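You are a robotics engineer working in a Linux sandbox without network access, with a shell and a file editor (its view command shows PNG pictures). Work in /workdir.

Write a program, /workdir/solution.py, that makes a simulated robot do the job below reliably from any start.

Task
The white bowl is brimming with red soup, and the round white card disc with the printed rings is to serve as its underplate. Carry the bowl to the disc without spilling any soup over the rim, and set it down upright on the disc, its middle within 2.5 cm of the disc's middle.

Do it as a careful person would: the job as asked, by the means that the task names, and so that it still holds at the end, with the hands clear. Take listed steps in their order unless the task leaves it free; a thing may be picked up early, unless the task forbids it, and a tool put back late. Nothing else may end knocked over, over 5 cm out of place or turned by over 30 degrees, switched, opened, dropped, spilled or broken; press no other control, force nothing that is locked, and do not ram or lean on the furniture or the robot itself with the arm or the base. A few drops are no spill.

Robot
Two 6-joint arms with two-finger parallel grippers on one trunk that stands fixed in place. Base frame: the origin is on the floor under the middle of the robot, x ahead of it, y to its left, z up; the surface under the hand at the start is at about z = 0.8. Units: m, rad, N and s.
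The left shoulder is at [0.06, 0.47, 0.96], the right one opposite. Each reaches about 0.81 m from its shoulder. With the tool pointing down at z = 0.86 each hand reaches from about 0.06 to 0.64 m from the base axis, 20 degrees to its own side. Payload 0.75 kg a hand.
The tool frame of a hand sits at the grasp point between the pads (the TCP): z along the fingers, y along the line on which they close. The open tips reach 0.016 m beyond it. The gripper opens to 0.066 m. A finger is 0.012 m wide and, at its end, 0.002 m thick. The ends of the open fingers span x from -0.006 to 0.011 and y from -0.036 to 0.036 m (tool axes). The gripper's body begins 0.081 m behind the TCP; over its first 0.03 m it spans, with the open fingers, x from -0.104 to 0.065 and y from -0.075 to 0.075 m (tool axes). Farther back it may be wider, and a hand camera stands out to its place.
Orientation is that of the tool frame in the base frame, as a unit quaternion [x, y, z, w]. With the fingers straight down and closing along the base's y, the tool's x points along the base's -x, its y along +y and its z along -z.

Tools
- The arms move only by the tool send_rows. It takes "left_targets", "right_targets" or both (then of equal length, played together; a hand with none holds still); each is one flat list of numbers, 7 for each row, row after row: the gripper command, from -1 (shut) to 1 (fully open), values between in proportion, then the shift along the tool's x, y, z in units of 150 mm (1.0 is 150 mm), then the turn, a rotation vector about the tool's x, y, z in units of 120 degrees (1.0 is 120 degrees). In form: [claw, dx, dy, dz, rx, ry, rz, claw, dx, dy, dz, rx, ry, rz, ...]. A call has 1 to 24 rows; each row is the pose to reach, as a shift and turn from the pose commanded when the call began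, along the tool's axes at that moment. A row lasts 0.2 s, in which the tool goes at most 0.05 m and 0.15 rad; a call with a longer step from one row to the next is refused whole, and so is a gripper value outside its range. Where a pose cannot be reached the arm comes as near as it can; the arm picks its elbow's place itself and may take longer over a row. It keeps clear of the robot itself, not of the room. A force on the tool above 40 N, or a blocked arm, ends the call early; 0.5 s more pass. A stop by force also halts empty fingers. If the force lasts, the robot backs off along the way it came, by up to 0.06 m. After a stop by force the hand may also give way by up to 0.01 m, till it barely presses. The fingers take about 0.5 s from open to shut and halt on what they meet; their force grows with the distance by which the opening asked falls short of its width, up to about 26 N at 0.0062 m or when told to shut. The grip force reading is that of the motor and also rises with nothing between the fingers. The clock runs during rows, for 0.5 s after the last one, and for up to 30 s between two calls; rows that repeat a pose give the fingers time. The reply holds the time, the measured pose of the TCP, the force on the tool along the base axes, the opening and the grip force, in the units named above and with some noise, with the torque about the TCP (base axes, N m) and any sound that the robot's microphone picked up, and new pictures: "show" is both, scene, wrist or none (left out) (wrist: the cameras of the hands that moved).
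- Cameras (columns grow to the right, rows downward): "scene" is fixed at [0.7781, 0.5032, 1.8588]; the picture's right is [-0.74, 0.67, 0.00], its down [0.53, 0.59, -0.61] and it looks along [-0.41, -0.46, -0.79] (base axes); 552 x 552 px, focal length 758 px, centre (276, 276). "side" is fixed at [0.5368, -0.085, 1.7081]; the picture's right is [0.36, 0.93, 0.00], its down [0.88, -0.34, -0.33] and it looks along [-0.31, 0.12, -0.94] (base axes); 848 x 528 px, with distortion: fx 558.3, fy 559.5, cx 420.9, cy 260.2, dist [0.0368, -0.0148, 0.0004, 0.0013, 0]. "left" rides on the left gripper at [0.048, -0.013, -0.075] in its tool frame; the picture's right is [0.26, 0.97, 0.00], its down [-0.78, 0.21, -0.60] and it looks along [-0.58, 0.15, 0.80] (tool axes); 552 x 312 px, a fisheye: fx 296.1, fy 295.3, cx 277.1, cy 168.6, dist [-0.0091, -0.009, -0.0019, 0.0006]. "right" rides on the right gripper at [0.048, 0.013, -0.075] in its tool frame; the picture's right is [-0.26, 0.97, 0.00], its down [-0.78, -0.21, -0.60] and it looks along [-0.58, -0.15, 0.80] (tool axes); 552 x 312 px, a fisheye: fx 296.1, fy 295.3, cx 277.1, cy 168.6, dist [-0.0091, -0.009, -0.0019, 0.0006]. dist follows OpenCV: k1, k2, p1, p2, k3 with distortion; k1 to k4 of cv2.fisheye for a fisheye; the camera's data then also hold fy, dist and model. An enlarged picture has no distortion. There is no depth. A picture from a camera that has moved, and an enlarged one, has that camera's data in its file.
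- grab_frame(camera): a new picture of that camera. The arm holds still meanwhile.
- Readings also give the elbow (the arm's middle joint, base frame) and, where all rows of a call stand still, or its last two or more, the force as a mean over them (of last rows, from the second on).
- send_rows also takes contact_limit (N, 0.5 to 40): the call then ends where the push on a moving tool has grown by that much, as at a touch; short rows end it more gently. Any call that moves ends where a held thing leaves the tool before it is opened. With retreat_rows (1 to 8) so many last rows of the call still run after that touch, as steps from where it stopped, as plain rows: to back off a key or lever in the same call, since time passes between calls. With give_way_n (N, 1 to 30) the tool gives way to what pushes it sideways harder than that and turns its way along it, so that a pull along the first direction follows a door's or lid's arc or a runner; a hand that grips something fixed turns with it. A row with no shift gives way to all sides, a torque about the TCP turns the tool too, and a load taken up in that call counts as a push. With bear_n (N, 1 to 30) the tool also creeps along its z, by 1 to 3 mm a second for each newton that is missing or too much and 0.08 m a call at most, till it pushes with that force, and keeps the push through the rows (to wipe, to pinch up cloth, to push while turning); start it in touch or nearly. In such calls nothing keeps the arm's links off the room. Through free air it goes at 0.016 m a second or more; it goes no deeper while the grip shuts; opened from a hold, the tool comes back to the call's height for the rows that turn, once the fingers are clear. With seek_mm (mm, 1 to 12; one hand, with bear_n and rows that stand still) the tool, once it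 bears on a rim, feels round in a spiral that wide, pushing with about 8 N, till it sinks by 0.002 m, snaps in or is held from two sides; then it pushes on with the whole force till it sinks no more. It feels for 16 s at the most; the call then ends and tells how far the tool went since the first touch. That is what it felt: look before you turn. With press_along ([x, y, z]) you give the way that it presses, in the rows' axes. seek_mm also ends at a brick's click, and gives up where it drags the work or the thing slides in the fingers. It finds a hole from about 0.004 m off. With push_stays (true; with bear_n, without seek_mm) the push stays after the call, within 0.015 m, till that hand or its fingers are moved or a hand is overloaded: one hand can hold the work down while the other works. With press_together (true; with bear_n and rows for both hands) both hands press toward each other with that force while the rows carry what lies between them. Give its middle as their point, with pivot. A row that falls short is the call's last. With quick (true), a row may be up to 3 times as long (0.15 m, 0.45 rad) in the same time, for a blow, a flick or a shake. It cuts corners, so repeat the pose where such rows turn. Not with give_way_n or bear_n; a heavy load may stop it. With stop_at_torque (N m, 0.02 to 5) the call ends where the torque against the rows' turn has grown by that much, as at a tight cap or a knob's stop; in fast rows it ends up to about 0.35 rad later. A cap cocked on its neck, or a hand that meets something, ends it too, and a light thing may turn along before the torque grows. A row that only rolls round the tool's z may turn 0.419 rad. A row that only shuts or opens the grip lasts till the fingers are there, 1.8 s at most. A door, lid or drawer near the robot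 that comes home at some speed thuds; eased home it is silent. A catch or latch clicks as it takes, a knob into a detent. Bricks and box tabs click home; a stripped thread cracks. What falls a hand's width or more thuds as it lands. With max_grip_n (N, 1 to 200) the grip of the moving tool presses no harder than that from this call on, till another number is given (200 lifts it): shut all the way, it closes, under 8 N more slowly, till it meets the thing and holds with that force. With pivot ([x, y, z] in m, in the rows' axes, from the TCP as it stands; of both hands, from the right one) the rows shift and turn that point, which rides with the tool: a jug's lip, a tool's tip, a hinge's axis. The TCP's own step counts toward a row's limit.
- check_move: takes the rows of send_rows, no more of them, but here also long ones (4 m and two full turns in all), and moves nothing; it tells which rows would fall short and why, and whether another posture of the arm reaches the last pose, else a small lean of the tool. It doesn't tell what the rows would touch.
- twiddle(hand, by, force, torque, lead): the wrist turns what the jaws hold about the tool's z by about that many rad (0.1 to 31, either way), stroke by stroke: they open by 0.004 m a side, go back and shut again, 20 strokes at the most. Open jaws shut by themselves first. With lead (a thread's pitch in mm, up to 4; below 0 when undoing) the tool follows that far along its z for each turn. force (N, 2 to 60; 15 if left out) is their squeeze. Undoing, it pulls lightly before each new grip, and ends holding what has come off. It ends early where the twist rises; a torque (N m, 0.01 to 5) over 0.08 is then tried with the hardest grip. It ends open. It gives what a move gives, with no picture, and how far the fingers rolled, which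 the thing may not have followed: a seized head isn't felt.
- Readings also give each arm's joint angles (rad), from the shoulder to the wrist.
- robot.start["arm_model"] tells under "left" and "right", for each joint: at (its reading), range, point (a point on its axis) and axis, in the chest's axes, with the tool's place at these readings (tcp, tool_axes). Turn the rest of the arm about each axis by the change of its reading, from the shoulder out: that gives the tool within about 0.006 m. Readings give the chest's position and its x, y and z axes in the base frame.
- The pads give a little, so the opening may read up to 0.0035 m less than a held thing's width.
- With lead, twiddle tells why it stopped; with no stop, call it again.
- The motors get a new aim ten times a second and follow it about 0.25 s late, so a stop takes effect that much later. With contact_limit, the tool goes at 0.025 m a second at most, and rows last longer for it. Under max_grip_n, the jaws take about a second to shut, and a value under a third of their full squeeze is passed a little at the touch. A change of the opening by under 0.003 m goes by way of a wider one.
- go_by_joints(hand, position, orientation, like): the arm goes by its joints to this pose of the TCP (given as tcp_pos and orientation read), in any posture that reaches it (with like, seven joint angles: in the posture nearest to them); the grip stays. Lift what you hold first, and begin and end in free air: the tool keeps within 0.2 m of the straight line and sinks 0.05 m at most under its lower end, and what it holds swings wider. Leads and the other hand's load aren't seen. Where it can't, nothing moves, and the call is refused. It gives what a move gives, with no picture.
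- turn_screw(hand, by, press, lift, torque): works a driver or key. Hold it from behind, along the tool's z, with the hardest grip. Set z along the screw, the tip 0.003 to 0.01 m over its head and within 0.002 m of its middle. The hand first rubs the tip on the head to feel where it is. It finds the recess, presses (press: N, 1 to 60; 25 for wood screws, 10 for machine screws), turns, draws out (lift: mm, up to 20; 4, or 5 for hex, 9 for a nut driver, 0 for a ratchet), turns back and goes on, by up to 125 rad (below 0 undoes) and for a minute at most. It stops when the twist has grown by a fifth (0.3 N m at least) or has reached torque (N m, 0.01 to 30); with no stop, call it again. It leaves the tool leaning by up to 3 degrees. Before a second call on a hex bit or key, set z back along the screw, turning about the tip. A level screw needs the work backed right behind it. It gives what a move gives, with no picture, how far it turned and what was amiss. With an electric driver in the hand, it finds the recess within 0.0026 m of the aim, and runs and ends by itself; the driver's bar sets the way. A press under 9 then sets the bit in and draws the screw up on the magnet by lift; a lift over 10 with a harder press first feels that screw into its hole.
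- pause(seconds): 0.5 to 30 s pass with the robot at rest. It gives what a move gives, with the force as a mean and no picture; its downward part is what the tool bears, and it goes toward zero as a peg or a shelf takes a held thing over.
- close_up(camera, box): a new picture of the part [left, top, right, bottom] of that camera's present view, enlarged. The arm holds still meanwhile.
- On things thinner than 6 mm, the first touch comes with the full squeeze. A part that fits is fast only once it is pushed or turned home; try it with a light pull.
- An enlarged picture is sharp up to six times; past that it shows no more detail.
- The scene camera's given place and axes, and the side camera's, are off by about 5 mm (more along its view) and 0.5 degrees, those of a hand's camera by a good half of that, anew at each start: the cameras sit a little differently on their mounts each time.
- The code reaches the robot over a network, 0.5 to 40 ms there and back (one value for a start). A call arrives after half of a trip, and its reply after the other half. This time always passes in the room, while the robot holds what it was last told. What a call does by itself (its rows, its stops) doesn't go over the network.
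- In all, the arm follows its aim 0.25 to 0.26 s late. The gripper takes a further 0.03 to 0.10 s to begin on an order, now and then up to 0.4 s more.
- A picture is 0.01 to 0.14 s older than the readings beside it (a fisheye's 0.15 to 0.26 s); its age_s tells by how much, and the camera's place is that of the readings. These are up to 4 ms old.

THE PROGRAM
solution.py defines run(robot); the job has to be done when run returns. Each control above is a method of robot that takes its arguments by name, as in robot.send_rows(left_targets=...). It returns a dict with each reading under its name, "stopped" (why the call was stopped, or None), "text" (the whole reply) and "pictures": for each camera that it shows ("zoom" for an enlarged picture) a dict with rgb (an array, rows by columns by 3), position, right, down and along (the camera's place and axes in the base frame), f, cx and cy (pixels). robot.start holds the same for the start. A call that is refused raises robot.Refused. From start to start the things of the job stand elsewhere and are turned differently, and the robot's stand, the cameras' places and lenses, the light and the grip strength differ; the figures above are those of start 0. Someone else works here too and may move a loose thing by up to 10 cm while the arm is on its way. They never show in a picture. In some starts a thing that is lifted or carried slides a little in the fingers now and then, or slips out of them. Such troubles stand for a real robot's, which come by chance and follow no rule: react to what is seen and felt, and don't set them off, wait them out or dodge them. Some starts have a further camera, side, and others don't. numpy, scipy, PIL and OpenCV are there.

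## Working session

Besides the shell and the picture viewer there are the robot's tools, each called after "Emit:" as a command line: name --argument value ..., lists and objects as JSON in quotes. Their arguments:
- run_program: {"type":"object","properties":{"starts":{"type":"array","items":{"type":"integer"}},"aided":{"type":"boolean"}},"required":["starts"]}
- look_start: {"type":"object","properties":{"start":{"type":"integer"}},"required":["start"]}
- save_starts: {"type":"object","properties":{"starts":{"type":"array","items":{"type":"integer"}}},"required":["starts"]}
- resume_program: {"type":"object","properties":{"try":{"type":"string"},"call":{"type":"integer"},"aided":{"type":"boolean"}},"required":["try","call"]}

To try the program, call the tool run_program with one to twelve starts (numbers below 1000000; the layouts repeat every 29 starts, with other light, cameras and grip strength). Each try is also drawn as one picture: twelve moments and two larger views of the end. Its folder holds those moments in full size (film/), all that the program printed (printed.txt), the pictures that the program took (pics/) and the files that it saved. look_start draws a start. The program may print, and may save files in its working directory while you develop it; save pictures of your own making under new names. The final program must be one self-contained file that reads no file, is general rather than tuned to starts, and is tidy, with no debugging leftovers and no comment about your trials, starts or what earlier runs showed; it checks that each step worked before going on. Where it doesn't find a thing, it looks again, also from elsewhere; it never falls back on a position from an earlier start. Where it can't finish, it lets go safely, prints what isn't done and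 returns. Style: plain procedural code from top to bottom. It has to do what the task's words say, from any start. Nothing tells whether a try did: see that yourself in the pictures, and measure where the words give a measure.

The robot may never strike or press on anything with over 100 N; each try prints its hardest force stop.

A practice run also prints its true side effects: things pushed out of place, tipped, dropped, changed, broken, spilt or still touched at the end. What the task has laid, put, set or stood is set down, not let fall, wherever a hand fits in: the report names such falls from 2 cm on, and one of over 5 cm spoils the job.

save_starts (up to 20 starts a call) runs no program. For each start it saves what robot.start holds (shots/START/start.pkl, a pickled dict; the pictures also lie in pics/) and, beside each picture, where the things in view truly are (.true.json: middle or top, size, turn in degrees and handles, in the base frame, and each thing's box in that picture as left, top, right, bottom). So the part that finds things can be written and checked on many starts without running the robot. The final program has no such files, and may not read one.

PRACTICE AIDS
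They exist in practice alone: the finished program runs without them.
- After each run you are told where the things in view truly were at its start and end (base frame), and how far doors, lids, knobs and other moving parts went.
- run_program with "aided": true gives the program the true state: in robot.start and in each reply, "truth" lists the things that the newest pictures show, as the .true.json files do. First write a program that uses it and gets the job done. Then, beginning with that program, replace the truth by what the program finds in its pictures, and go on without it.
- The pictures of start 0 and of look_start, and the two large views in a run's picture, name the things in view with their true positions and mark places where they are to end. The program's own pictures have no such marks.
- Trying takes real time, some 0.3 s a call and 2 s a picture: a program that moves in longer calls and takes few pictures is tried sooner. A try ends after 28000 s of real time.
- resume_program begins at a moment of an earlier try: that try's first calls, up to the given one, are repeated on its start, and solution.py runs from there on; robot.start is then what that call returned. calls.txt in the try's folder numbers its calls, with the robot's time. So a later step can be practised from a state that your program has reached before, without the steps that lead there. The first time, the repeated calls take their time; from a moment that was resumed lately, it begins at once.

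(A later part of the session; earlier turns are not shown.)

View /workdir/v/a.png

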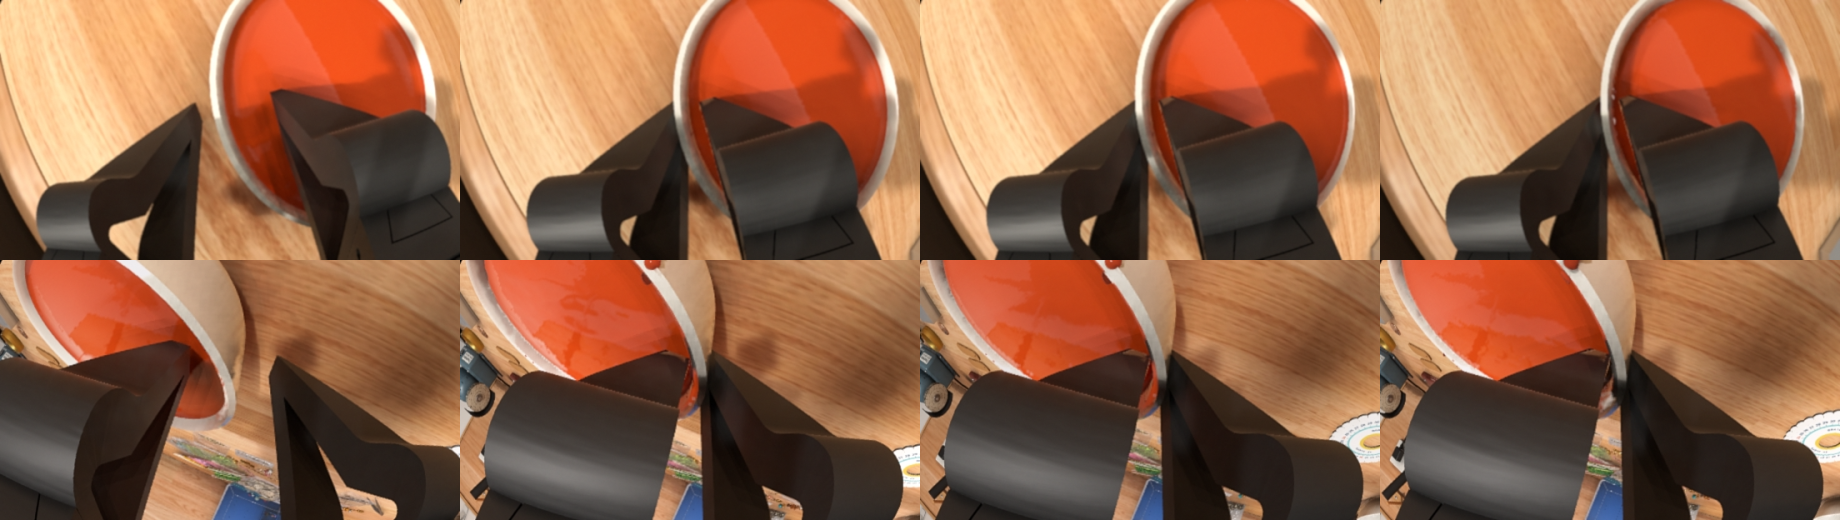

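```bash
cd /workdir && ls && cat lib.py && cat vis.py
```

```text
cal.py
ctl.py
e1.py
e2.py
e3.py
lib.py
mk.py
mont.py
pics
pm.py
prof.py
runs
shots
solution.py
start0
summ.py
t1.py
t2.py
t3.py
t4.py
v
vis.py
vis0.py
import numpy as np, cv2, pickle
from scipy.spatial.transform import Rotation as Rot
np.set_printoptions(precision=4,suppress=True,linewidth=160)
UP=np.array([0,0,1.])
def unit(v): return np.asarray(v,float)/np.linalg.norm(v)
def pose(r,h): return np.array(r[h+'_tcp_pos']),Rot.from_quat(r[h+'_orientation']).as_matrix()
def rv(v): return Rot.from_rotvec(v).as_matrix()
def lg(R): return Rot.from_matrix(R).as_rotvec()
def init(robot):
    S=dict(robot=robot,r=robot.start,cmd={h:pose(robot.start,h) for h in('left','right')},grip={'left':1.,'right':1.},log=[])
    return S
def send(S,h,poses,grips=None,**kw):
    p0,R0=S['cmd'][h];rows=[]
    for i,(p,R) in enumerate(poses):
        g=S['grip'][h] if grips is None else grips[i]
        rows+=[float(g)]+list(R0.T@(p-p0)/.15)+list(lg(R0.T@R)/np.radians(120))
    r=S['robot'].send_rows(**{h+'_targets':[float(x) for x in rows]},**kw)
    S['r']=r;S['cmd'][h]=poses[-1];S['grip'][h]=g
    if r['stopped']: print('STOPPED',r['stopped'],r['text']);S['cmd'][h]=pose(r,h)
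    return r
def move(S,h,p,R,v=.12,w=.4,nmin=3,show='none',hold=0,**kw):
    p0,R0=S['cmd'][h];dr=lg(R@R0.T)
    n=max(nmin,int(np.ceil(max(np.linalg.norm(p-p0)/v,np.linalg.norm(dr)/w)/.2)))
    k=int(np.ceil(n/(24-hold)));m=int(np.ceil(n/k))
    for j in range(k):
        s=(j+(1-np.cos(np.pi*np.arange(1,m+1)/m))/2)/k
        ps=[(p0+t*(p-p0),rv(t*dr)@R0) for t in s]
        r=send(S,h,ps+ps[-1:]*hold,show=show if j==k-1 else 'none',**kw)
        if r['stopped']: break
    return r
def settle(S,h,p,R,n=2,**kw):
    for i in range(n):
        pm,Rm=pose(S['r'],h);pc,Rc=S['cmd'][h]
        move(S,h,pc+(p-pm),R@Rm.T@Rc,**kw)
def grip(S,h,g,n=4,show='none',**kw):
    g0=S['grip'][h]
    return send(S,h,[S['cmd'][h]]*n,grips=np.linspace(g0,g,n+1)[1:],show=show,**kw)
def thing(r,name):
    return next((t for t in r.get('truth',[]) if t['name']==name),None)
def rep(S,h,tag):
    r=S['r'];pm,Rm=pose(r,h);pc,Rc=S['cmd'][h];b=thing(r,'bead bowl')
    print('%-8s t%.1f'%(tag,r['clock']),'p',pm,'lag mm',np.round((pm-pc)*1e3,1),'deg',np.round(np.degrees(lg(Rm@Rc.T)),1),'F',r[h+'_contact_force'],'T',r[h+'_ft_torque'],'op',r[h+'_opening'],r[h+'_finger_force'],b and (b['centre'],b['tilt'],b['yaw'],b['foot_top_z']))
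    S['log'].append((tag,{k:v for k,v in r.items() if k!='text'},S['cmd'][h]))
def save(S): pickle.dump(S['log'],open('log.pkl','wb'))
def grasp_frame(out,flare,lean,sign):
    """out: horizontal unit vector from the bowl's middle to the grasp; sign=+1: tool y points into the bowl"""
    z=-np.cos(flare)*UP-np.sin(flare)*out
    y=sign*(-np.cos(flare)*out+np.sin(flare)*UP)
    R=np.stack([np.cross(y,z),y,z],1)
    return R@rv([0,-lean,0])
J6=[0,1,3,4,5,6]
def arm(start,h):
    m=start['arm_model'][h];A=np.array(start['chest axes']).T;o=np.array(start['chest position'])
    T=np.array(m['tool_axes']).T;U,_,V=np.linalg.svd(A@T)
    return dict(at=np.array(m['at'])[J6],rng=np.array(m['range'])[J6],pt=np.array(m['point'])[J6]@A.T+o,ax=np.array([unit(A@m['axis'][j]) for j in J6]),p=A@m['tcp']+o,R=U@V)
def fk(a,q):
    R=np.eye(3);t=np.zeros(3);W=[];P=[]
    for j in range(6):
        W.append(R@a['ax'][j]);P.append(R@a['pt'][j]+t)
        Rj=rv(a['ax'][j]*(q[j]-a['at'][j]));t=t+R@(a['pt'][j]-Rj@a['pt'][j]);R=R@Rj
    p=R@a['p']+t;W=np.array(W)
    return p,R@a['R'],np.vstack([np.cross(W,p-np.array(P)).T,W.T])
def ik(a,p,R,q):
    q=np.array(q,float)
    for i in range(60):
        pp,RR,J=fk(a,q);e=np.r_[p-pp,lg(R@RR.T)]
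        if np.abs(e).max()<1e-6: break
        dq=np.linalg.solve(J.T@J+1e-6*np.eye(6),J.T@e);q=np.clip(q+dq*min(1,.3/np.abs(dq).max()),a['rng'][:,0],a['rng'][:,1])
    return q,np.abs(e).max()
def joints(r,h): return np.array(r[h+'_joint angles'])[J6]
from scipy.optimize import least_squares
from scipy.ndimage import gaussian_filter1d
RIM_OUT=.0600; RIM_IN=.0577; RIM_DROP=.0011; WALL_SLOPE=.52; SOUP_DEPTH=.0057; BOWL_HEIGHT=.051; TABLE=.8
def project(c,P):
    d=P-c['position'];x,y,z=d@c['right'],d@c['down'],d@c['along']
    m=c.get('model')
    if m=='fisheye':
        r=np.hypot(x,y)+1e-12;t=np.minimum(np.arctan2(r,z),1.4);k=c['dist'];t2=t*t
        s=t*(1+t2*(k[0]+t2*(k[1]+t2*(k[2]+t2*k[3]))))/r;u,v=x*s,y*s
    else:
        z=np.maximum(z,1e-3);u,v=x/z,y/z
        if m:
            k1,k2,p1,p2,k3=c['dist'];r2=np.minimum(u*u+v*v,1.5);s=1+r2*(k1+r2*(k2+r2*k3))
            u,v=u*s+2*p1*u*v+p2*(r2+2*u*u),v*s+p1*(r2+2*v*v)+2*p2*u*v
    return np.stack([c['cx']+c['f']*u,c['cy']+c.get('fy',c['f'])*v],-1)
def sample(c,P):
    uv=np.clip(project(c,P)-.5,-9,9999).astype(np.float32)
    return cv2.remap(c['rgb'].astype(np.float32),uv[...,0],uv[...,1],cv2.INTER_LINEAR,borderValue=0)
def spokes(n,count):
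    e1=unit(np.cross([0,1.,0],n));az=np.arange(count)*2*np.pi/count
    return np.outer(np.cos(az),e1)+np.outer(np.sin(az),np.cross(n,e1))
def rim_edges(c,cen,n,up,depth,reach):
    dirs=spokes(n,120);step=1e-4
    o=c['position']-cen;outward=(dirs@o-RIM_IN)/(o@n)
    band=np.maximum(depth+RIM_IN*(dirs@up),0)*(WALL_SLOPE-outward)
    r_in=RIM_IN-np.maximum(band,0);r_out=np.maximum(RIM_IN,RIM_OUT+RIM_DROP*outward)
    rr=np.arange(-reach-.003,reach+.003,step);found=[]
    for r,is_inner in((r_in,True),(r_out,False)):
        P=cen+dirs[:,None]*(r[:,None]+rr)[...,None]
        im=sample(c,P)+1
        px=np.linalg.norm(np.diff(project(c,P[:,[0,-1]]),axis=1),axis=2)[:,0]/len(rr)
        gap=np.clip(2/np.maximum(px,1e-3),6,22).astype(int)[:,None];k=np.arange(len(rr));row=np.arange(len(dirs))[:,None]
        a,b=im[row,np.maximum(k-gap,0)],im[row,np.minimum(k+gap,len(rr)-1)]
        pa,pb=a[...,2]/a[...,0],b[...,2]/b[...,0]
        if is_inner:
            slope=gaussian_filter1d(im[...,1]+im[...,2],3,axis=1,order=1)
            ok=(a[...,0]>60)&(a[...,1]<.68*a[...,0])&(pb>pa+.22)&(pb>.55)&(b[...,2]>60)&((band>.0015)|(band<0))[:,None]
        else:
            slope=-gaussian_filter1d(im[...,2],3,axis=1,order=1)
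            ok=(a[...,2]>70)&(pa>.66)&(b[...,0]>55)&(pb<pa-.1)&(b[...,1]>.45*b[...,0])
        ok&=(np.abs(rr)<reach)&(slope>=np.roll(slope,1,1))&(slope>=np.roll(slope,-1,1))
        best=np.argmax(slope*ok,1);keep=(slope*ok).max(1)>.3
        found.append(P[row[:,0],best][keep]-c['position'])
    return found
def fit_bowl(c,cen,n,up,depth,loose=(.02,.1,.1,.001),reaches=(.010,.004,.002)):
    """loose: prior spread of centre, normal, soup tilt, depth"""
    cen0,n0,tilt0,depth0=cen,n,up-n,depth
    x=np.zeros(8);sig=np.repeat(loose,[3,2,2,1]);E=spokes(n,4)[:2];o=c['position']
    def un(x):
        v=x*sig;nn=unit(n0+v[3:5]@E);return cen0+v[:3],nn,unit(nn+tilt0+v[5:7]@E),depth0+v[7]
    def radius(d,ce,nn,at,normal):
        Q=o-ce+d*(((at-o)@normal)/(d@normal))[:,None];h=Q@nn
        return np.linalg.norm(Q-np.outer(h,nn),axis=1),h
    def miss(x):
        ce,nn,uu,dd=un(x)
        r,h=radius(inner,ce,nn,ce-dd*nn,uu)
        return np.r_[np.maximum(r-RIM_IN-WALL_SLOPE*h,radius(inner,ce,nn,ce,nn)[0]-RIM_IN),np.minimum(radius(outer,ce,nn,ce-RIM_DROP*nn,nn)[0]-RIM_OUT,radius(outer,ce,nn,ce,nn)[0]-RIM_IN)]
    for reach in reaches:
        inner,outer=rim_edges(c,*un(x),reach)
        if len(inner)<15: return None
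        noise=max(reach/10,.0003)
        def res(x):
            e=miss(x)/noise
            return np.r_[.5*np.sign(e)*np.sqrt(np.log1p(e*e)),x]
        x=least_squares(res,x,max_nfev=25).x
    cen,n,up,depth=un(x);e=miss(x);good=np.abs(e)<.0006
    return dict(centre=cen,normal=n,up=up,depth=depth,inner=int(good[:len(inner)].sum()),outer=int(good[len(inner):].sum()),found=(len(inner),len(outer)),rms=np.sqrt(np.mean(e[good]**2)),pts=(inner+o,outer+o),e=e)
```

```bash
cd /workdir && cat ctl.py && cat e3.py && cat mk.py && cat pm.py && cat cal.py
```

```text
FRICTION=np.radians([.2,1.05,.35,.2,.3,.3])
def cam_frame(c):
    U,_,V=np.linalg.svd(np.stack([c['right'],c['down'],c['along']],1));return U@V
def new_hand(robot,name):
    a=arm(robot.start,name);c=robot.start['pictures'][name];p,R=np.array(robot.start[name+'_tcp_pos']),a['R']
    return dict(robot=robot,name=name,a=a,p=p,R=R,q=a['at'].copy(),qc=a['at'].copy(),bias=np.zeros(6),claw=1.,r=robot.start,
                mount=(R.T@(c['position']-p),R.T@cam_frame(c)),pic=c)
def play(H,qs,claws=None,show='none',**kw):
    p0,R0,_=fk(H['a'],H['qc']);rows=[]
    claws=[H['claw']]*len(qs) if claws is None else claws
    for q,g in zip(qs,claws):
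        p,R,_=fk(H['a'],q);rows+=[g,*(R0.T@(p-p0)/.15),*(lg(R0.T@R)/np.radians(120))]
    r=H['robot'].send_rows(**{H['name']+'_targets':[float(x) for x in rows]},show=show,**kw)
    H['r']=r;H['qc']=qs[-1];H['claw']=claws[-1];n=H['name']
    if n in r.get('pictures',{}):
        H['pic']=c=r['pictures'][n];H['R']=cam_frame(c)@H['mount'][1].T;H['p']=np.array(r[n+'_tcp_pos'])
    else: H['p'],H['R']=pose(r,n)
    H['q']=ik(H['a'],H['p'],H['R'],joints(r,n))[0]
    if r['stopped']: print('STOPPED',r['stopped'],r['text']);H['qc']=H['q'].copy()
    return r
def glide(H,p,R,v=.14,w=.42,nmin=3,hold=0,show='none',load=0,**kw):
    a=H['a'];q0=H['q'].copy();p0,R0=H['p'],H['R'];dr=lg(R@R0.T)
    n=int(max(nmin,np.ceil(max(np.linalg.norm(p-p0)/v,np.linalg.norm(dr)/w)/.2)));n=min(n,22-hold)
    path=[q0]
    for t in(1-np.cos(np.pi*np.arange(1,n+1)/n))/2: path.append(ik(a,p0+t*(p-p0),rv(t*dr)@R0,path[-1])[0])
    dq=path[-1]-q0;way=np.sign(dq)*(np.abs(dq)>np.radians(.08))
    lag0=H['qc']-q0;lag1=np.where(way!=0,H['bias']+way*FRICTION,lag0)
    qs=[q0+(lag0+lag1)/2,q0+lag1]+[q+lag1+load*(i+1)/n for i,q in enumerate(path[1:])]
    r=play(H,qs+qs[-1:]*hold,show=show,**kw)
    H['bias']=H['bias']+load
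    lag=H['qc']-H['q'];b=np.where(way!=0,lag-way*FRICTION,H['bias'])
    H['bias']=np.clip(b,lag-FRICTION,lag+FRICTION);H['err']=(H['p']-p,np.degrees(lg(H['R']@R.T)))
    return r
def claw(H,opening,n=4,show='none',**kw):
    g=np.clip(opening/.033-1,-1,1)
    return play(H,[H['qc']]*n,list(np.linspace(H['claw'],g,n+1)[1:]),show=show,**kw)
def between(a,b):
    k=np.cross(a,b);s=np.linalg.norm(k);return rv(k/s*np.arctan2(s,a@b)) if s>1e-9 else np.eye(3)
def grasp_pose(H,centre,up,P):
    sign=-1 if H['name']=='left' else 1
    out=np.array([1.,0,0]);R=grasp_frame(out,np.radians(P['flare']),np.radians(P['lean']),sign)
    R0=grasp_frame(out,np.radians(P['flare']),0,sign)
    p=out*.056+R0[:,2]*P['depth']-R[:,2]*.016
    w=p-.2*R[:,2];s=H['a']['pt'][1]-centre
    T=between(UP,up)@rv(UP*(np.arctan2(s[1],s[0])-np.arctan2(w[1],w[0])))
    return centre+T@p,T@R
def say(*a): print(' '.join(' '.join(map(str,a)).split()),file=open('log.txt','a'))
def run(robot):
    st=robot.start;P=dict(flare=16,lean=0,depth=.022,lift=.02)
    P.update(VARIANTS.get(tuple(st['left_tcp_pos']),{}));print(P)
    Hs={n:new_hand(robot,n) for n in('left','right')};LOG=[]
    b=np.array(thing(st,'bead bowl')['centre']);b[2]=.851;d=np.array(thing(st,'braiding disc')['centre'])
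    name=min(Hs,key=lambda n:max(np.linalg.norm((x-Hs[n]['a']['pt'][1])[:2]) for x in(b,d)))
    H=Hs[name];O=Hs['left' if name=='right' else 'right'];sy=1 if name=='left' else -1
    glide(O,np.array([.33,-sy*.42,1.08]),O['R'])
    B=dict(centre=b,normal=UP,up=UP,depth=SOUP_DEPTH)
    def rep(tag):
        r=H['r'];t=thing(r,'bead bowl');R=H['R']
        say('%-6s'%tag,'z%.1f'%(H['p'][2]*1e3),'err',(H['err'][0]*1e3).round(1),H['err'][1].round(1)[:2],'bias',np.degrees(H['bias']).round(1)[1:5],'op%.1f'%(r[name+'_opening']*1e3),
          '| n',B['inner'],B['outer'],'tilt',np.degrees(R.T@(B['normal']-B['up'])).round(1)[:2],'d%.1f'%(B['depth']*1e3),'c',(R.T@(B['centre']-H['p'])*1e3).round(1),np.degrees(R.T@B['normal']).round(1)[:2],'cz%.1f'%(B['centre'][2]*1e3),'up',np.degrees(B['up'][:2]).round(1),'|',t and(t['centre'],t['tilt']))
        LOG.append((tag,{k:v for k,v in r.items() if k!='text'},dict(B),{k:v for k,v in H.items() if k not in('robot','r','pic')}))
        pickle.dump(LOG,open('log.pkl','wb'))
    def look_table(reaches=(.010,.004,.002)):
        B.update(fit_bowl(H['pic'],B['centre'],B['normal'],B['normal'],B['depth'],loose=(.02,.05,.002,.0002),reaches=reaches))
    p,R=grasp_pose(H,b,UP,P)
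    glide(H,p-.10*R[:,2],R,hold=1,show='wrist');look_table((.02,.012,.004,.002));rep('hover')
    p,R=grasp_pose(H,B['centre'],B['normal'],P)
    glide(H,p-.045*R[:,2],R,v=.06,hold=1,show='wrist');look_table();rep('above')
    claw(H,.03)
    p,R=grasp_pose(H,B['centre'],B['normal'],P)
    glide(H,p,R,v=.03,hold=1,show='wrist');look_table();rep('down')
    for i in range(2):
        p,R=grasp_pose(H,B['centre'],B['normal'],P)
        if np.linalg.norm(p-H['p'])<.003: break
        glide(H,p,R,v=.03,hold=1,show='wrist');look_table();rep('fix')
    def rel(): return [H['R'].T@(B['centre']-H['p']),H['R'].T@B['normal']]
    def look_held(G,up):
        f=fit_bowl(H['pic'],H['p']+H['R']@G[0],H['R']@G[1],up,B['depth'],loose=(.003,.02,.05,1e-5),reaches=(.012,.005,.002))
        B.update(f)
    G=rel();claw(H,0,n=8);play(H,[H['qc']]*3,show='wrist');look_held(G,B['up']);rep('shut')
    z0=B['centre'][2];sh=H['a']['pt'][1]
    def step(target,tag,v=.03,load=0):
        G=rel();c=B['centre']
        yaw=np.arctan2(*(target-sh)[1::-1])-np.arctan2(*(c-sh)[1::-1]);Y=rv(UP*yaw)
        R=Y@between(B['normal'],B['up'])@H['R'];up=Y@B['up']
        J=fk(H['a'],H['q'])[2];arm_=c-H['p'];F=UP*load
        tau=J.T@np.r_[F,np.cross(arm_,F)]
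        glide(H,target-R@G[0],R,v=v,hold=1,nmin=4,show='wrist',load=tau/np.array([43,265,227,10.4,37,10.4]));look_held(G,up);rep(tag)
    c0=B['centre'].copy()
    for dz,ld in((.002,2),(.004,2),(.007,0),(.012,0),(P['lift'],0)): step(c0+UP*dz,'lift',load=ld)
    goal=np.r_[d[:2]+(c0-b)[:2],z0+P['lift']]
    for i in range(12):
        c=B['centre'];v=goal-c;L=np.linalg.norm(v[:2])
        if L<.004: break
        k=np.ceil(L/.07);t=c+v/k;t[2]=goal[2];step(t,'carry')
    for dz in(.012,.008,.005,.003,.001,-.001,-.003): step(np.r_[goal[:2],z0+dz],'lower')
    G=rel();claw(H,.010,n=5,show='wrist');look_held(G,B['up']);rep('open');claw(H,.03,n=4)
    glide(H,H['p']-.05*H['R'][:,2],H['R'],v=.03);glide(H,H['p']-.05*H['R'][:,2],H['R'],show='both')
import sys,pickle
V=eval(sys.argv[2]) if len(sys.argv)>2 else {}
D={tuple(pickle.load(open(f'shots/{s}/start.pkl','rb'))['left_tcp_pos']):v for s,v in V.items()}
open('solution.py','w').write(''.join(open(f).read() for f in('lib.py','vis.py','ctl.py'))+f'VARIANTS={D}\n'+open(sys.argv[1]).read())
import sys,glob,cv2,os
from mont import mont
d,cam,cols,w=sys.argv[1],sys.argv[2],int(sys.argv[3]),int(sys.argv[4])
fs=sorted(glob.glob(f'{d}/pics/*_{cam}.png'))
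if len(sys.argv)>5: fs=[fs[i] for i in eval(sys.argv[5])]
ims=[]
for f in fs:
    im=cv2.imread(f);cv2.putText(im,os.path.basename(f)[:3],(5,25),0,.8,(0,255,255),2);ims.append(im)
cv2.imwrite('v/pm.png',mont(ims,cols,w))
exec(open('lib.py').read());exec(open('vis.py').read())
import json
def load(path):
    c=json.load(open(path[:-4]+'.json'));c={k:(np.array(v) if isinstance(v,list) else v) for k,v in c.items()}
    c['rgb']=cv2.imread(path)[:,:,::-1].copy();return c
def calibrate(items,fix=None):
    D=[]
    for c,cen in items:
        r=fit_bowl(c,cen,UP,UP,SOUP_DEPTH,loose=(.02,.05,.0002,.0003),reaches=(.012,.008,.004,.002,.002))
        if r and r['outer']>20: D.append((c,r))
    def res(x,split=False):
        RI,DROP,K,H,b1,b2=x[:6];out=[]
        for i,(c,r) in enumerate(D):
            v=x[6+5*i:11+5*i];ce=r['centre']+v[:3]*1e-3;nn=unit(r['normal']+np.r_[v[3:],0]*.01);o=c['position']
            px=np.linalg.norm(o-ce)/c['f']*1e3
            def radius(P,h0):
                d=P-o;Q=o-ce+d*(((ce-h0*1e-3*nn-o)@nn)/(d@nn))[:,None];h=Q@nn
                return np.linalg.norm(Q-np.outer(h,nn),axis=1)*1e3
            a,b=r['pts']
            out.append(np.r_[np.maximum(radius(a,H)-RI+K*H,radius(a,0)-RI)-b1*px,np.minimum(radius(b,DROP)-60,radius(b,0)-RI)-b2*px])
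        return out if split else np.r_[np.concatenate(out),x[4:6]*3]
    s=least_squares(res,np.r_[58,.7,.45,5.2,0,0,np.zeros(5*len(D))],loss='cauchy',f_scale=.15,max_nfev=40)
    print('RI DROP K H bias',s.x[:6])
    for i,e in enumerate(res(s.x,True)):
        v=s.x[6+5*i:11+5*i];r=D[i][1];print(r['found'],'med %.3f'%np.median(np.abs(e)),r['centre']*1e3+v[:3],np.degrees(r['normal'][:2]+v[3:]*.01).round(1))
if __name__=='__main__':
    fs=['runs/003_start2/pics/001_zoom.png','runs/003_start2/pics/003_zoom.png']+[f'runs/004_start2/pics/{k}_left.png' for k in('002','004','005','006','007','008')]
    calibrate([(load(f),np.array([.384,.083,.851])) for f in fs])
```

```bash
cd /workdir && ls runs runs/008_start2 runs/008_start2/pics shots/3 shots/3/pics; cat runs/008_start2/log.txt; cat runs/009_start6/log.txt; cat runs/009_start7/log.txt; cat mont.py; nproc
```

```text
runs:
003_start2
004_start2
005_start2
006_start2
007_start2
008_start2
009_start1
009_start10
009_start4
009_start5
009_start6
009_start7

runs/008_start2:
calls.txt
film
film.png
log.pkl
pics
printed.txt
solution.py

runs/008_start2/pics:
000_left.json
000_left.png
000_right.json
000_right.png
000_scene.json
000_scene.png
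000_side.json
000_side.png
002_left.json
002_left.png
004_left.json
004_left.png
006_left.json
006_left.png
008_left.json
008_left.png
010_left.json
010_left.png
012_left.json
012_left.png
013_left.json
013_left.png
014_left.json
014_left.png
016_left.json
016_left.png
017_left.json
017_left.png
018_left.json
018_left.png
020_left.json
020_left.png
021_left.json
021_left.png
023_left.json
023_left.png
024_left.json
024_left.png
025_left.json
025_left.png
027_left.json
027_left.png
028_left.json
028_left.png
029_left.json
029_left.png
031_left.json
031_left.png
032_left.json
032_left.png
036_left.json
036_left.png
036_scene.json
036_scene.png

shots/3:
pics
start.pkl

shots/3/pics:
000_left.json
000_left.png
000_left.true.json
000_right.json
000_right.png
000_right.true.json
000_scene.json
000_scene.png
000_scene.true.json
000_side.json
000_side.png
000_side.true.json
hover z941.9 err [ 0.1 0.9 -5.2] [0.6 0.1] bias [-0.5 -0.2 0.2 0.2] op66.1 | n 52 61 tilt [0. 0.] d5.8 c [ -0.4 -58.6 109.5] [ 1.6 -15.2] cz852.0 up [-1.6 -1. ] | ([0.37, 0.014, 0.826], 0)
above z896.9 err [0.9 0.2 1.7] [ 0.2 -0.2] bias [-0.4 0. 0.6 -0.2] op66.1 | n 63 62 tilt [0. 0.] d5.7 c [ 3.8 -53.2 62.2] [ -0.4 -15.2] cz851.7 up [-1.9 -0.6] | ([0.37, 0.014, 0.826], 0)
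down z850.3 err [-0.5 -0. -0.8] [ 0.2 -0.1] bias [-0.5 0. 1.1 -0.2] op29.9 | n 46 54 tilt [ 0. -0.] d5.4 c [ 2.4 -53.5 14.1] [ -0.2 -15.4] cz852.0 up [-2. -0.2] | ([0.37, 0.014, 0.826], 0)
shut z849.4 err [-0.5 -0. -0.8] [ 0.2 -0.1] bias [-0.5 0. 1.1 -0.2] op5.4 | n 38 40 tilt [ 0.1 -0.2] d5.4 c [ 2.9 -53.9 13.5] [ -0.1 -15.5] cz851.8 up [-2.1 -0. ] | ([0.37, 0.014, 0.826], 0)
lift z849.5 err [ 0.1 0.2 -1.7] [0.1 0. ] bias [-0.9 -0.3 0.8 -0.6] op5.3 | n 38 41 tilt [ 0.2 -0.2] d5.4 c [ 2.6 -53.8 13.9] [ 0. -15.6] cz851.7 up [-2.1 0. ] | ([0.37, 0.014, 0.826], 0)
lift z850.8 err [ 2.5 1.4 -2.6] [ 0.2 -0.1] bias [-1.5 -0.4 0.9 -0.7] op4.1 | n 12 41 tilt [2.8 1.9] d5.4 c [ 6.2 -53. 14.4] [ 0.7 -16. ] cz852.3 up [ 0.9 -0.9] | ([0.369, 0.014, 0.826], 1)
lift z861.6 err [-0. -3.4 2.6] [-0.7 -0.5] bias [-1.3 -0.3 0.9 -0.1] op4.0 | n 29 41 tilt [-0.9 0.2] d5.4 c [ 5.9 -53.2 15. ] [ 0.9 -15.6] cz861.8 up [-0.5 -0.7] | ([0.368, 0.009, 0.837], 2)
lift z862.9 err [-0.6 -0.5 -1.1] [0. 0.1] bias [-1.5 -0.3 0.8 -0.1] op4.0 | n 29 41 tilt [-0.3 0.1] d5.4 c [ 6.5 -53.7 14.5] [ 1.1 -16.3] cz863.2 up [-0.4 -1.7] | ([0.367, 0.013, 0.838], 2)
lift z871.5 err [-1. -0. -0.1] [ 0.1 -0. ] bias [-1.4 -0.4 0.9 -0.1] op4.0 | n 42 40 tilt [-0.2 -1.3] d5.4 c [ 7.1 -53.3 14.7] [ 1.4 -16.1] cz871.3 up [-1.7 -0.8] | ([0.367, 0.014, 0.846], 2)
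carry z871.9 err [ 0.5 -1.6 1.1] [-0.2 -0.2] bias [-1.4 -0.2 0.9 -0.1] op4.0 | n 26 34 tilt [0.5 0.9] d5.4 c [ 6.8 -53.1 14.8] [ 1.2 -16. ] cz873.1 up [-0.7 -1. ] | ([0.412, 0.064, 0.848], 1)
carry z872.6 err [-1.3 1.7 1.1] [0. 0.4] bias [-1.1 -0.3 0.4 -0.5] op4.0 | n 36 42 tilt [-0.1 0.2] d5.4 c [ 6.1 -53.4 15.2] [ 1.2 -15.6] cz872.3 up [-0.4 -1. ] | ([0.453, 0.118, 0.847], 2)
carry z875.0 err [ 0.6 -1.3 2.7] [-0.1 -0.5] bias [-0.9 -0.2 0.8 -0.4] op4.0 | n 36 41 tilt [0.2 0.3] d5.4 c [ 6.3 -53.9 15.3] [ 1.2 -15.5] cz874.9 up [-0.4 -1. ] | ([0.498, 0.168, 0.85], 2)
lower z863.5 err [ 0.9 -0. -0.7] [-0.2 -0.2] bias [-1. -0.3 0.5 -0. ] op4.0 | n 40 41 tilt [-0.1 0.2] d5.4 c [ 6.3 -53.7 15.3] [ 1.2 -15.7] cz863.3 up [-0.4 -1.2] | ([0.498, 0.169, 0.838], 2)
lower z861.6 err [ 0. -0.6 1.4] [-0.3 0.1] bias [-0.8 -0.2 0.3 -0.1] op4.0 | n 43 41 tilt [-0.7 -1. ] d5.4 c [ 6.7 -53.7 15. ] [ 1.2 -16.1] cz861.7 up [-1.2 -1.1] | ([0.498, 0.169, 0.836], 2)
lower z855.3 err [ 0.3 -0.5 -0.5] [0.2 0.1] bias [-1. -0. 0.5 -0.3] op4.0 | n 36 41 tilt [0.5 0.7] d5.4 c [ 6.9 -53.8 15.2] [ 1.4 -16. ] cz856.0 up [-0.5 -1.4] | ([0.499, 0.17, 0.83], 1)
lower z855.1 err [-0.2 1.1 0.3] [ 0. -0.1] bias [-0.9 -0.2 0.3 -0.2] op4.0 | n 33 41 tilt [0.2 0.5] d5.4 c [ 6.7 -53.7 15.3] [ 1.4 -15.8] cz855.1 up [-0.1 -1.4] | ([0.498, 0.171, 0.83], 2)
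lower z854.0 err [-0.2 1. 0.6] [ 0.1 -0. ] bias [-0.7 -0.3 0.6 -0.3] op4.3 | n 41 41 tilt [-0.4 -1.3] d5.4 c [ 7. -53.6 14.7] [ 1.4 -16. ] cz854.0 up [-1.4 -1.2] | ([0.498, 0.171, 0.828], 2)
lower z850.9 err [ 1.5 -2.1 1.2] [-0.5 -0.2] bias [-0.7 -0. 0.4 -0.2] op4.2 | n 36 41 tilt [-0.1 0.9] d5.4 c [ 7.1 -53.7 14.2] [ 1.6 -15.3] cz853.0 up [-1.5 -1.1] | ([0.501, 0.168, 0.827], 1)
lower z850.7 err [ 1.3 -1.7 3.1] [-0.3 -0.7] bias [-0.4 -0. 0.6 0.3] op4.2 | n 34 43 tilt [0.2 1.5] d5.4 c [ 7.2 -53.7 13.6] [ 1.7 -14.5] cz853.2 up [-1.5 -1.1] | ([0.501, 0.168, 0.828], 1)
open z850.9 err [ 1.3 -1.7 3.1] [-0.3 -0.7] bias [-0.4 -0. 0.6 0.3] op9.5 | n 35 38 tilt [0.3 0.5] d5.4 c [ 6.5 -54.8 14.5] [ 1.8 -15.1] cz852.8 up [-1.7 -1. ] | ([0.501, 0.168, 0.827], 0)
hover z929.2 err [-2.2 1.1 -5.5] [0.4 0.5] bias [-0.2 -0.6 -0.1 0.2] op66.1 | n 45 59 tilt [ 0. -0.] d5.7 c [ 4.8 -64.8 98. ] [ 2.4 -15.6] cz855.0 up [-2.7 0.1] | ([0.407, -0.082, 0.826], 0)
above z884.3 err [ 1.7 -1.2 -0.3] [ 0.2 -0.4] bias [-0.6 0.1 0.5 -0.1] op66.1 | n 59 63 tilt [ 0. -0.] d5.6 c [ 2.8 -49.7 49.3] [ -0.4 -17.3] cz854.3 up [-3. 0.5] | ([0.407, -0.082, 0.826], 0)
down z840.0 err [ 0.7 0.3 -1.1] [0.3 0.5] bias [-1. 0.8 0. -0.9] op30.0 | n 45 52 tilt [0. 0.] d5.3 c [ 1.8 -51.5 3.5] [ 0.1 -17.3] cz853.7 up [-2.9 0.5] | ([0.407, -0.082, 0.826], 0)
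shut z840.1 err [ 0.7 0.3 -1.1] [0.3 0.5] bias [-1. 0.8 0. -0.9] op4.7 | n 18 42 tilt [0.8 1.8] d5.3 c [ 4.6 -53.6 4. ] [ 0.6 -16.4] cz854.5 up [-2.3 0.2] | ([0.408, -0.088, 0.826], 1)
lift z840.9 err [ 0.3 1.2 -2.9] [-0.1 -0.1] bias [-1.2 -0.2 0.1 -0.4] op4.7 | n 17 40 tilt [0.8 1.5] d5.3 c [ 5.1 -54.1 3.9] [ 0.8 -16.5] cz854.0 up [-1.1 -0.7] | ([0.407, -0.086, 0.826], 1)
lift z851.0 err [ 2.7 -1.9 4.2] [-0.3 -0.6] bias [-1.6 0.4 0.5 -0.9] op4.8 | n 42 40 tilt [-0.5 -0.6] d5.3 c [ 4.9 -53.7 4.4] [ 0.6 -16.3] cz862.7 up [-2.4 0.2] | ([0.409, -0.089, 0.835], 2)
lift z842.6 err [-0.6 -1.7 -6.7] [0.1 0.3] bias [-2.5 0.8 0.4 -0.7] op4.7 | n 37 41 tilt [-0.2 -0.4] d5.3 c [ 4.6 -53.8 4.6] [ 0.5 -16.3] cz854.5 up [-2.4 0.4] | ([0.406, -0.089, 0.827], 1)
lift z854.8 err [-2.7 1.2 0.5] [0.3 0.2] bias [-2.1 0.3 0.4 -0.9] op4.7 | n 36 40 tilt [-0. -0.3] d5.3 c [ 4.5 -53.7 5. ] [ 0.5 -16.1] cz866.3 up [-2.5 0.5] | ([0.404, -0.086, 0.839], 1)
lift z861.1 err [-0.2 1.9 -1.6] [0.4 0.2] bias [-2.1 0.1 0.4 -1.1] op4.8 | n 37 39 tilt [-0. -0.4] d5.3 c [ 4.9 -53.8 5.2] [ 0.8 -16.2] cz872.3 up [-2.7 0.2] | ([0.406, -0.085, 0.845], 1)
carry z868.0 err [ 2.2 -1.7 5.1] [-0.8 -0.6] bias [-1.7 0.2 0.3 -0.6] op4.7 | n 33 38 tilt [-0. 0.6] d5.3 c [ 4.6 -54.1 5.1] [ 0.5 -16.2] cz880.7 up [-2.7 0.4] | ([0.424, -0.02, 0.853], 0)
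carry z863.9 err [-1. -0.3 1.5] [-0.4 -0.2] bias [-1.3 -0.3 0.2 -0.1] op4.7 | n 32 39 tilt [-0.1 0.5] d5.3 c [ 4.5 -54.1 4.6] [ 0.4 -16.6] cz876.8 up [-2.3 -0.1] | ([0.437, 0.048, 0.848], 1)
carry z863.1 err [ 0.6 -2.6 1.1] [-0.1 -0.1] bias [-1.5 0.2 0.2 -0.3] op4.8 | n 33 35 tilt [0.1 0.1] d5.3 c [ 4.7 -54. 4.6] [ 0.4 -16.5] cz875.8 up [-2.3 -0.1] | ([0.452, 0.113, 0.847], 1)
lower z856.9 err [-1.1 0.2 3. ] [-0.4 -0.1] bias [-0.9 -0.2 0. -0.2] op4.8 | n 31 37 tilt [-0. 0.4] d5.3 c [ 4.7 -54.3 5. ] [ 0.7 -16.3] cz869.4 up [-2.5 -0.1] | ([0.451, 0.116, 0.841], 1)
lower z850.4 err [0.6 0.5 0.1] [-0.3 0.1] bias [-0.8 -0.3 0. 0. ] op4.8 | n 21 40 tilt [0.7 1.6] d5.3 c [ 4.5 -53.8 5.4] [ 0.7 -16. ] cz862.2 up [-0.9 -0.2] | ([0.452, 0.117, 0.834], 1)
lower z847.1 err [-0.3 1.9 -2.1] [0.4 0.3] bias [-1. -0.3 0. -0.3] op4.8 | n 25 39 tilt [-0.1 -0.5] d5.3 c [ 4.4 -54. 5.3] [ 0.7 -16.1] cz857.0 up [-0.9 -0.4] | ([0.45, 0.118, 0.829], 3)
lower z847.1 err [-0.6 -1.1 0. ] [ 0.1 -0. ] bias [-1. -0.2 0.1 -0.4] op4.8 | n 33 39 tilt [-0.7 -0.6] d5.3 c [ 4.6 -54.2 5.1] [ 0.6 -16.2] cz857.7 up [-1.7 -0.6] | ([0.45, 0.115, 0.829], 3)
lower z845.5 err [ 0.6 -0.9 1.2] [-0.2 0.1] bias [-1. 0.1 -0.2 -0.5] op4.8 | n 29 39 tilt [0.3 0.4] d5.3 c [ 4. -54.2 5.7] [ 0.7 -15.9] cz856.2 up [-1.4 -0.4] | ([0.452, 0.115, 0.828], 2)
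lower z844.6 err [1.4 0.5 1.4] [-0.2 -0.3] bias [-0.8 0.1 -0.4 -0.2] op4.7 | n 40 39 tilt [-0.4 -0.4] d5.3 c [ 4.9 -54.1 4.6] [ 0.8 -15.8] cz856.3 up [-2.4 -0.1] | ([0.452, 0.116, 0.828], 2)
lower z842.9 err [ 0.4 -1.8 3.5] [-0.2 -0.1] bias [-0.6 0.4 -0.3 -0.6] op4.7 | n 13 39 tilt [0.8 2.1] d5.3 c [ 4.9 -54.1 3.6] [ 0.8 -15.6] cz856.1 up [-0.6 -0.6] | ([0.452, 0.115, 0.827], 0)
open z841.9 err [ 0.4 -1.8 3.5] [-0.2 -0.1] bias [-0.6 0.4 -0.3 -0.6] op8.7 | n 30 39 tilt [0.4 0.8] d5.3 c [ 5.1 -54.1 3. ] [ 0.9 -15.6] cz855.9 up [-2.2 -0.1] | ([0.452, 0.114, 0.827], 0)
import pickle,sys,numpy as np,cv2
def mont(ims,cols,w):
    ims=[cv2.resize(i,(w,int(w*ims[0].shape[0]/ims[0].shape[1])),interpolation=cv2.INTER_AREA) for i in ims]
    while len(ims)%cols: ims.append(np.zeros_like(ims[0]))
    return np.vstack([np.hstack(ims[i:i+cols]) for i in range(0,len(ims),cols)])
if __name__=='__main__':
    cam=sys.argv[1]; ss=range(int(sys.argv[2]),int(sys.argv[3]))
    ims=[]
    for s in ss:
        d=pickle.load(open(f'shots/{s}/start.pkl','rb'))
        im=d['pictures'][cam]['rgb'][:,:,::-1].copy()
        cv2.putText(im,str(s),(5,30),0,1,(0,255,255),2); ims.append(im)
    cv2.imwrite(f'v/m_{cam}.png',mont(ims,int(sys.argv[4]),int(sys.argv[5])))
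2cat: runs/008_start2/log.txt: No such file or directory
```

View /workdir/start0/pics/000_scene.png

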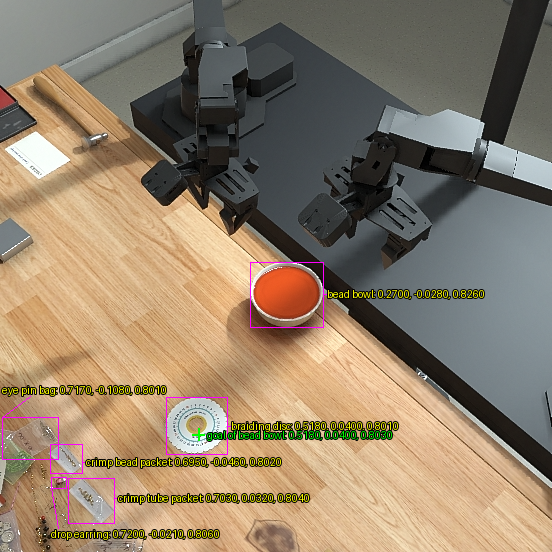

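```bash
cd /workdir && ls runs/009_start6/pics | grep png | tr '\n' ' '; python3 pm.py runs/009_start6 left 3 552 "[1,2,3,4,5,6,7,8,9]"
```

```text
000_left.png 000_right.png 000_scene.png 000_side.png 002_left.png 004_left.png 006_left.png 010_left.png 011_left.png 012_left.png 014_left.png 015_left.png 016_left.png 018_left.png 019_left.png 021_left.png 022_left.png 024_left.png 025_left.png 026_left.png 028_left.png 029_left.png 030_left.png 032_left.png 036_left.png 036_scene.png 
```

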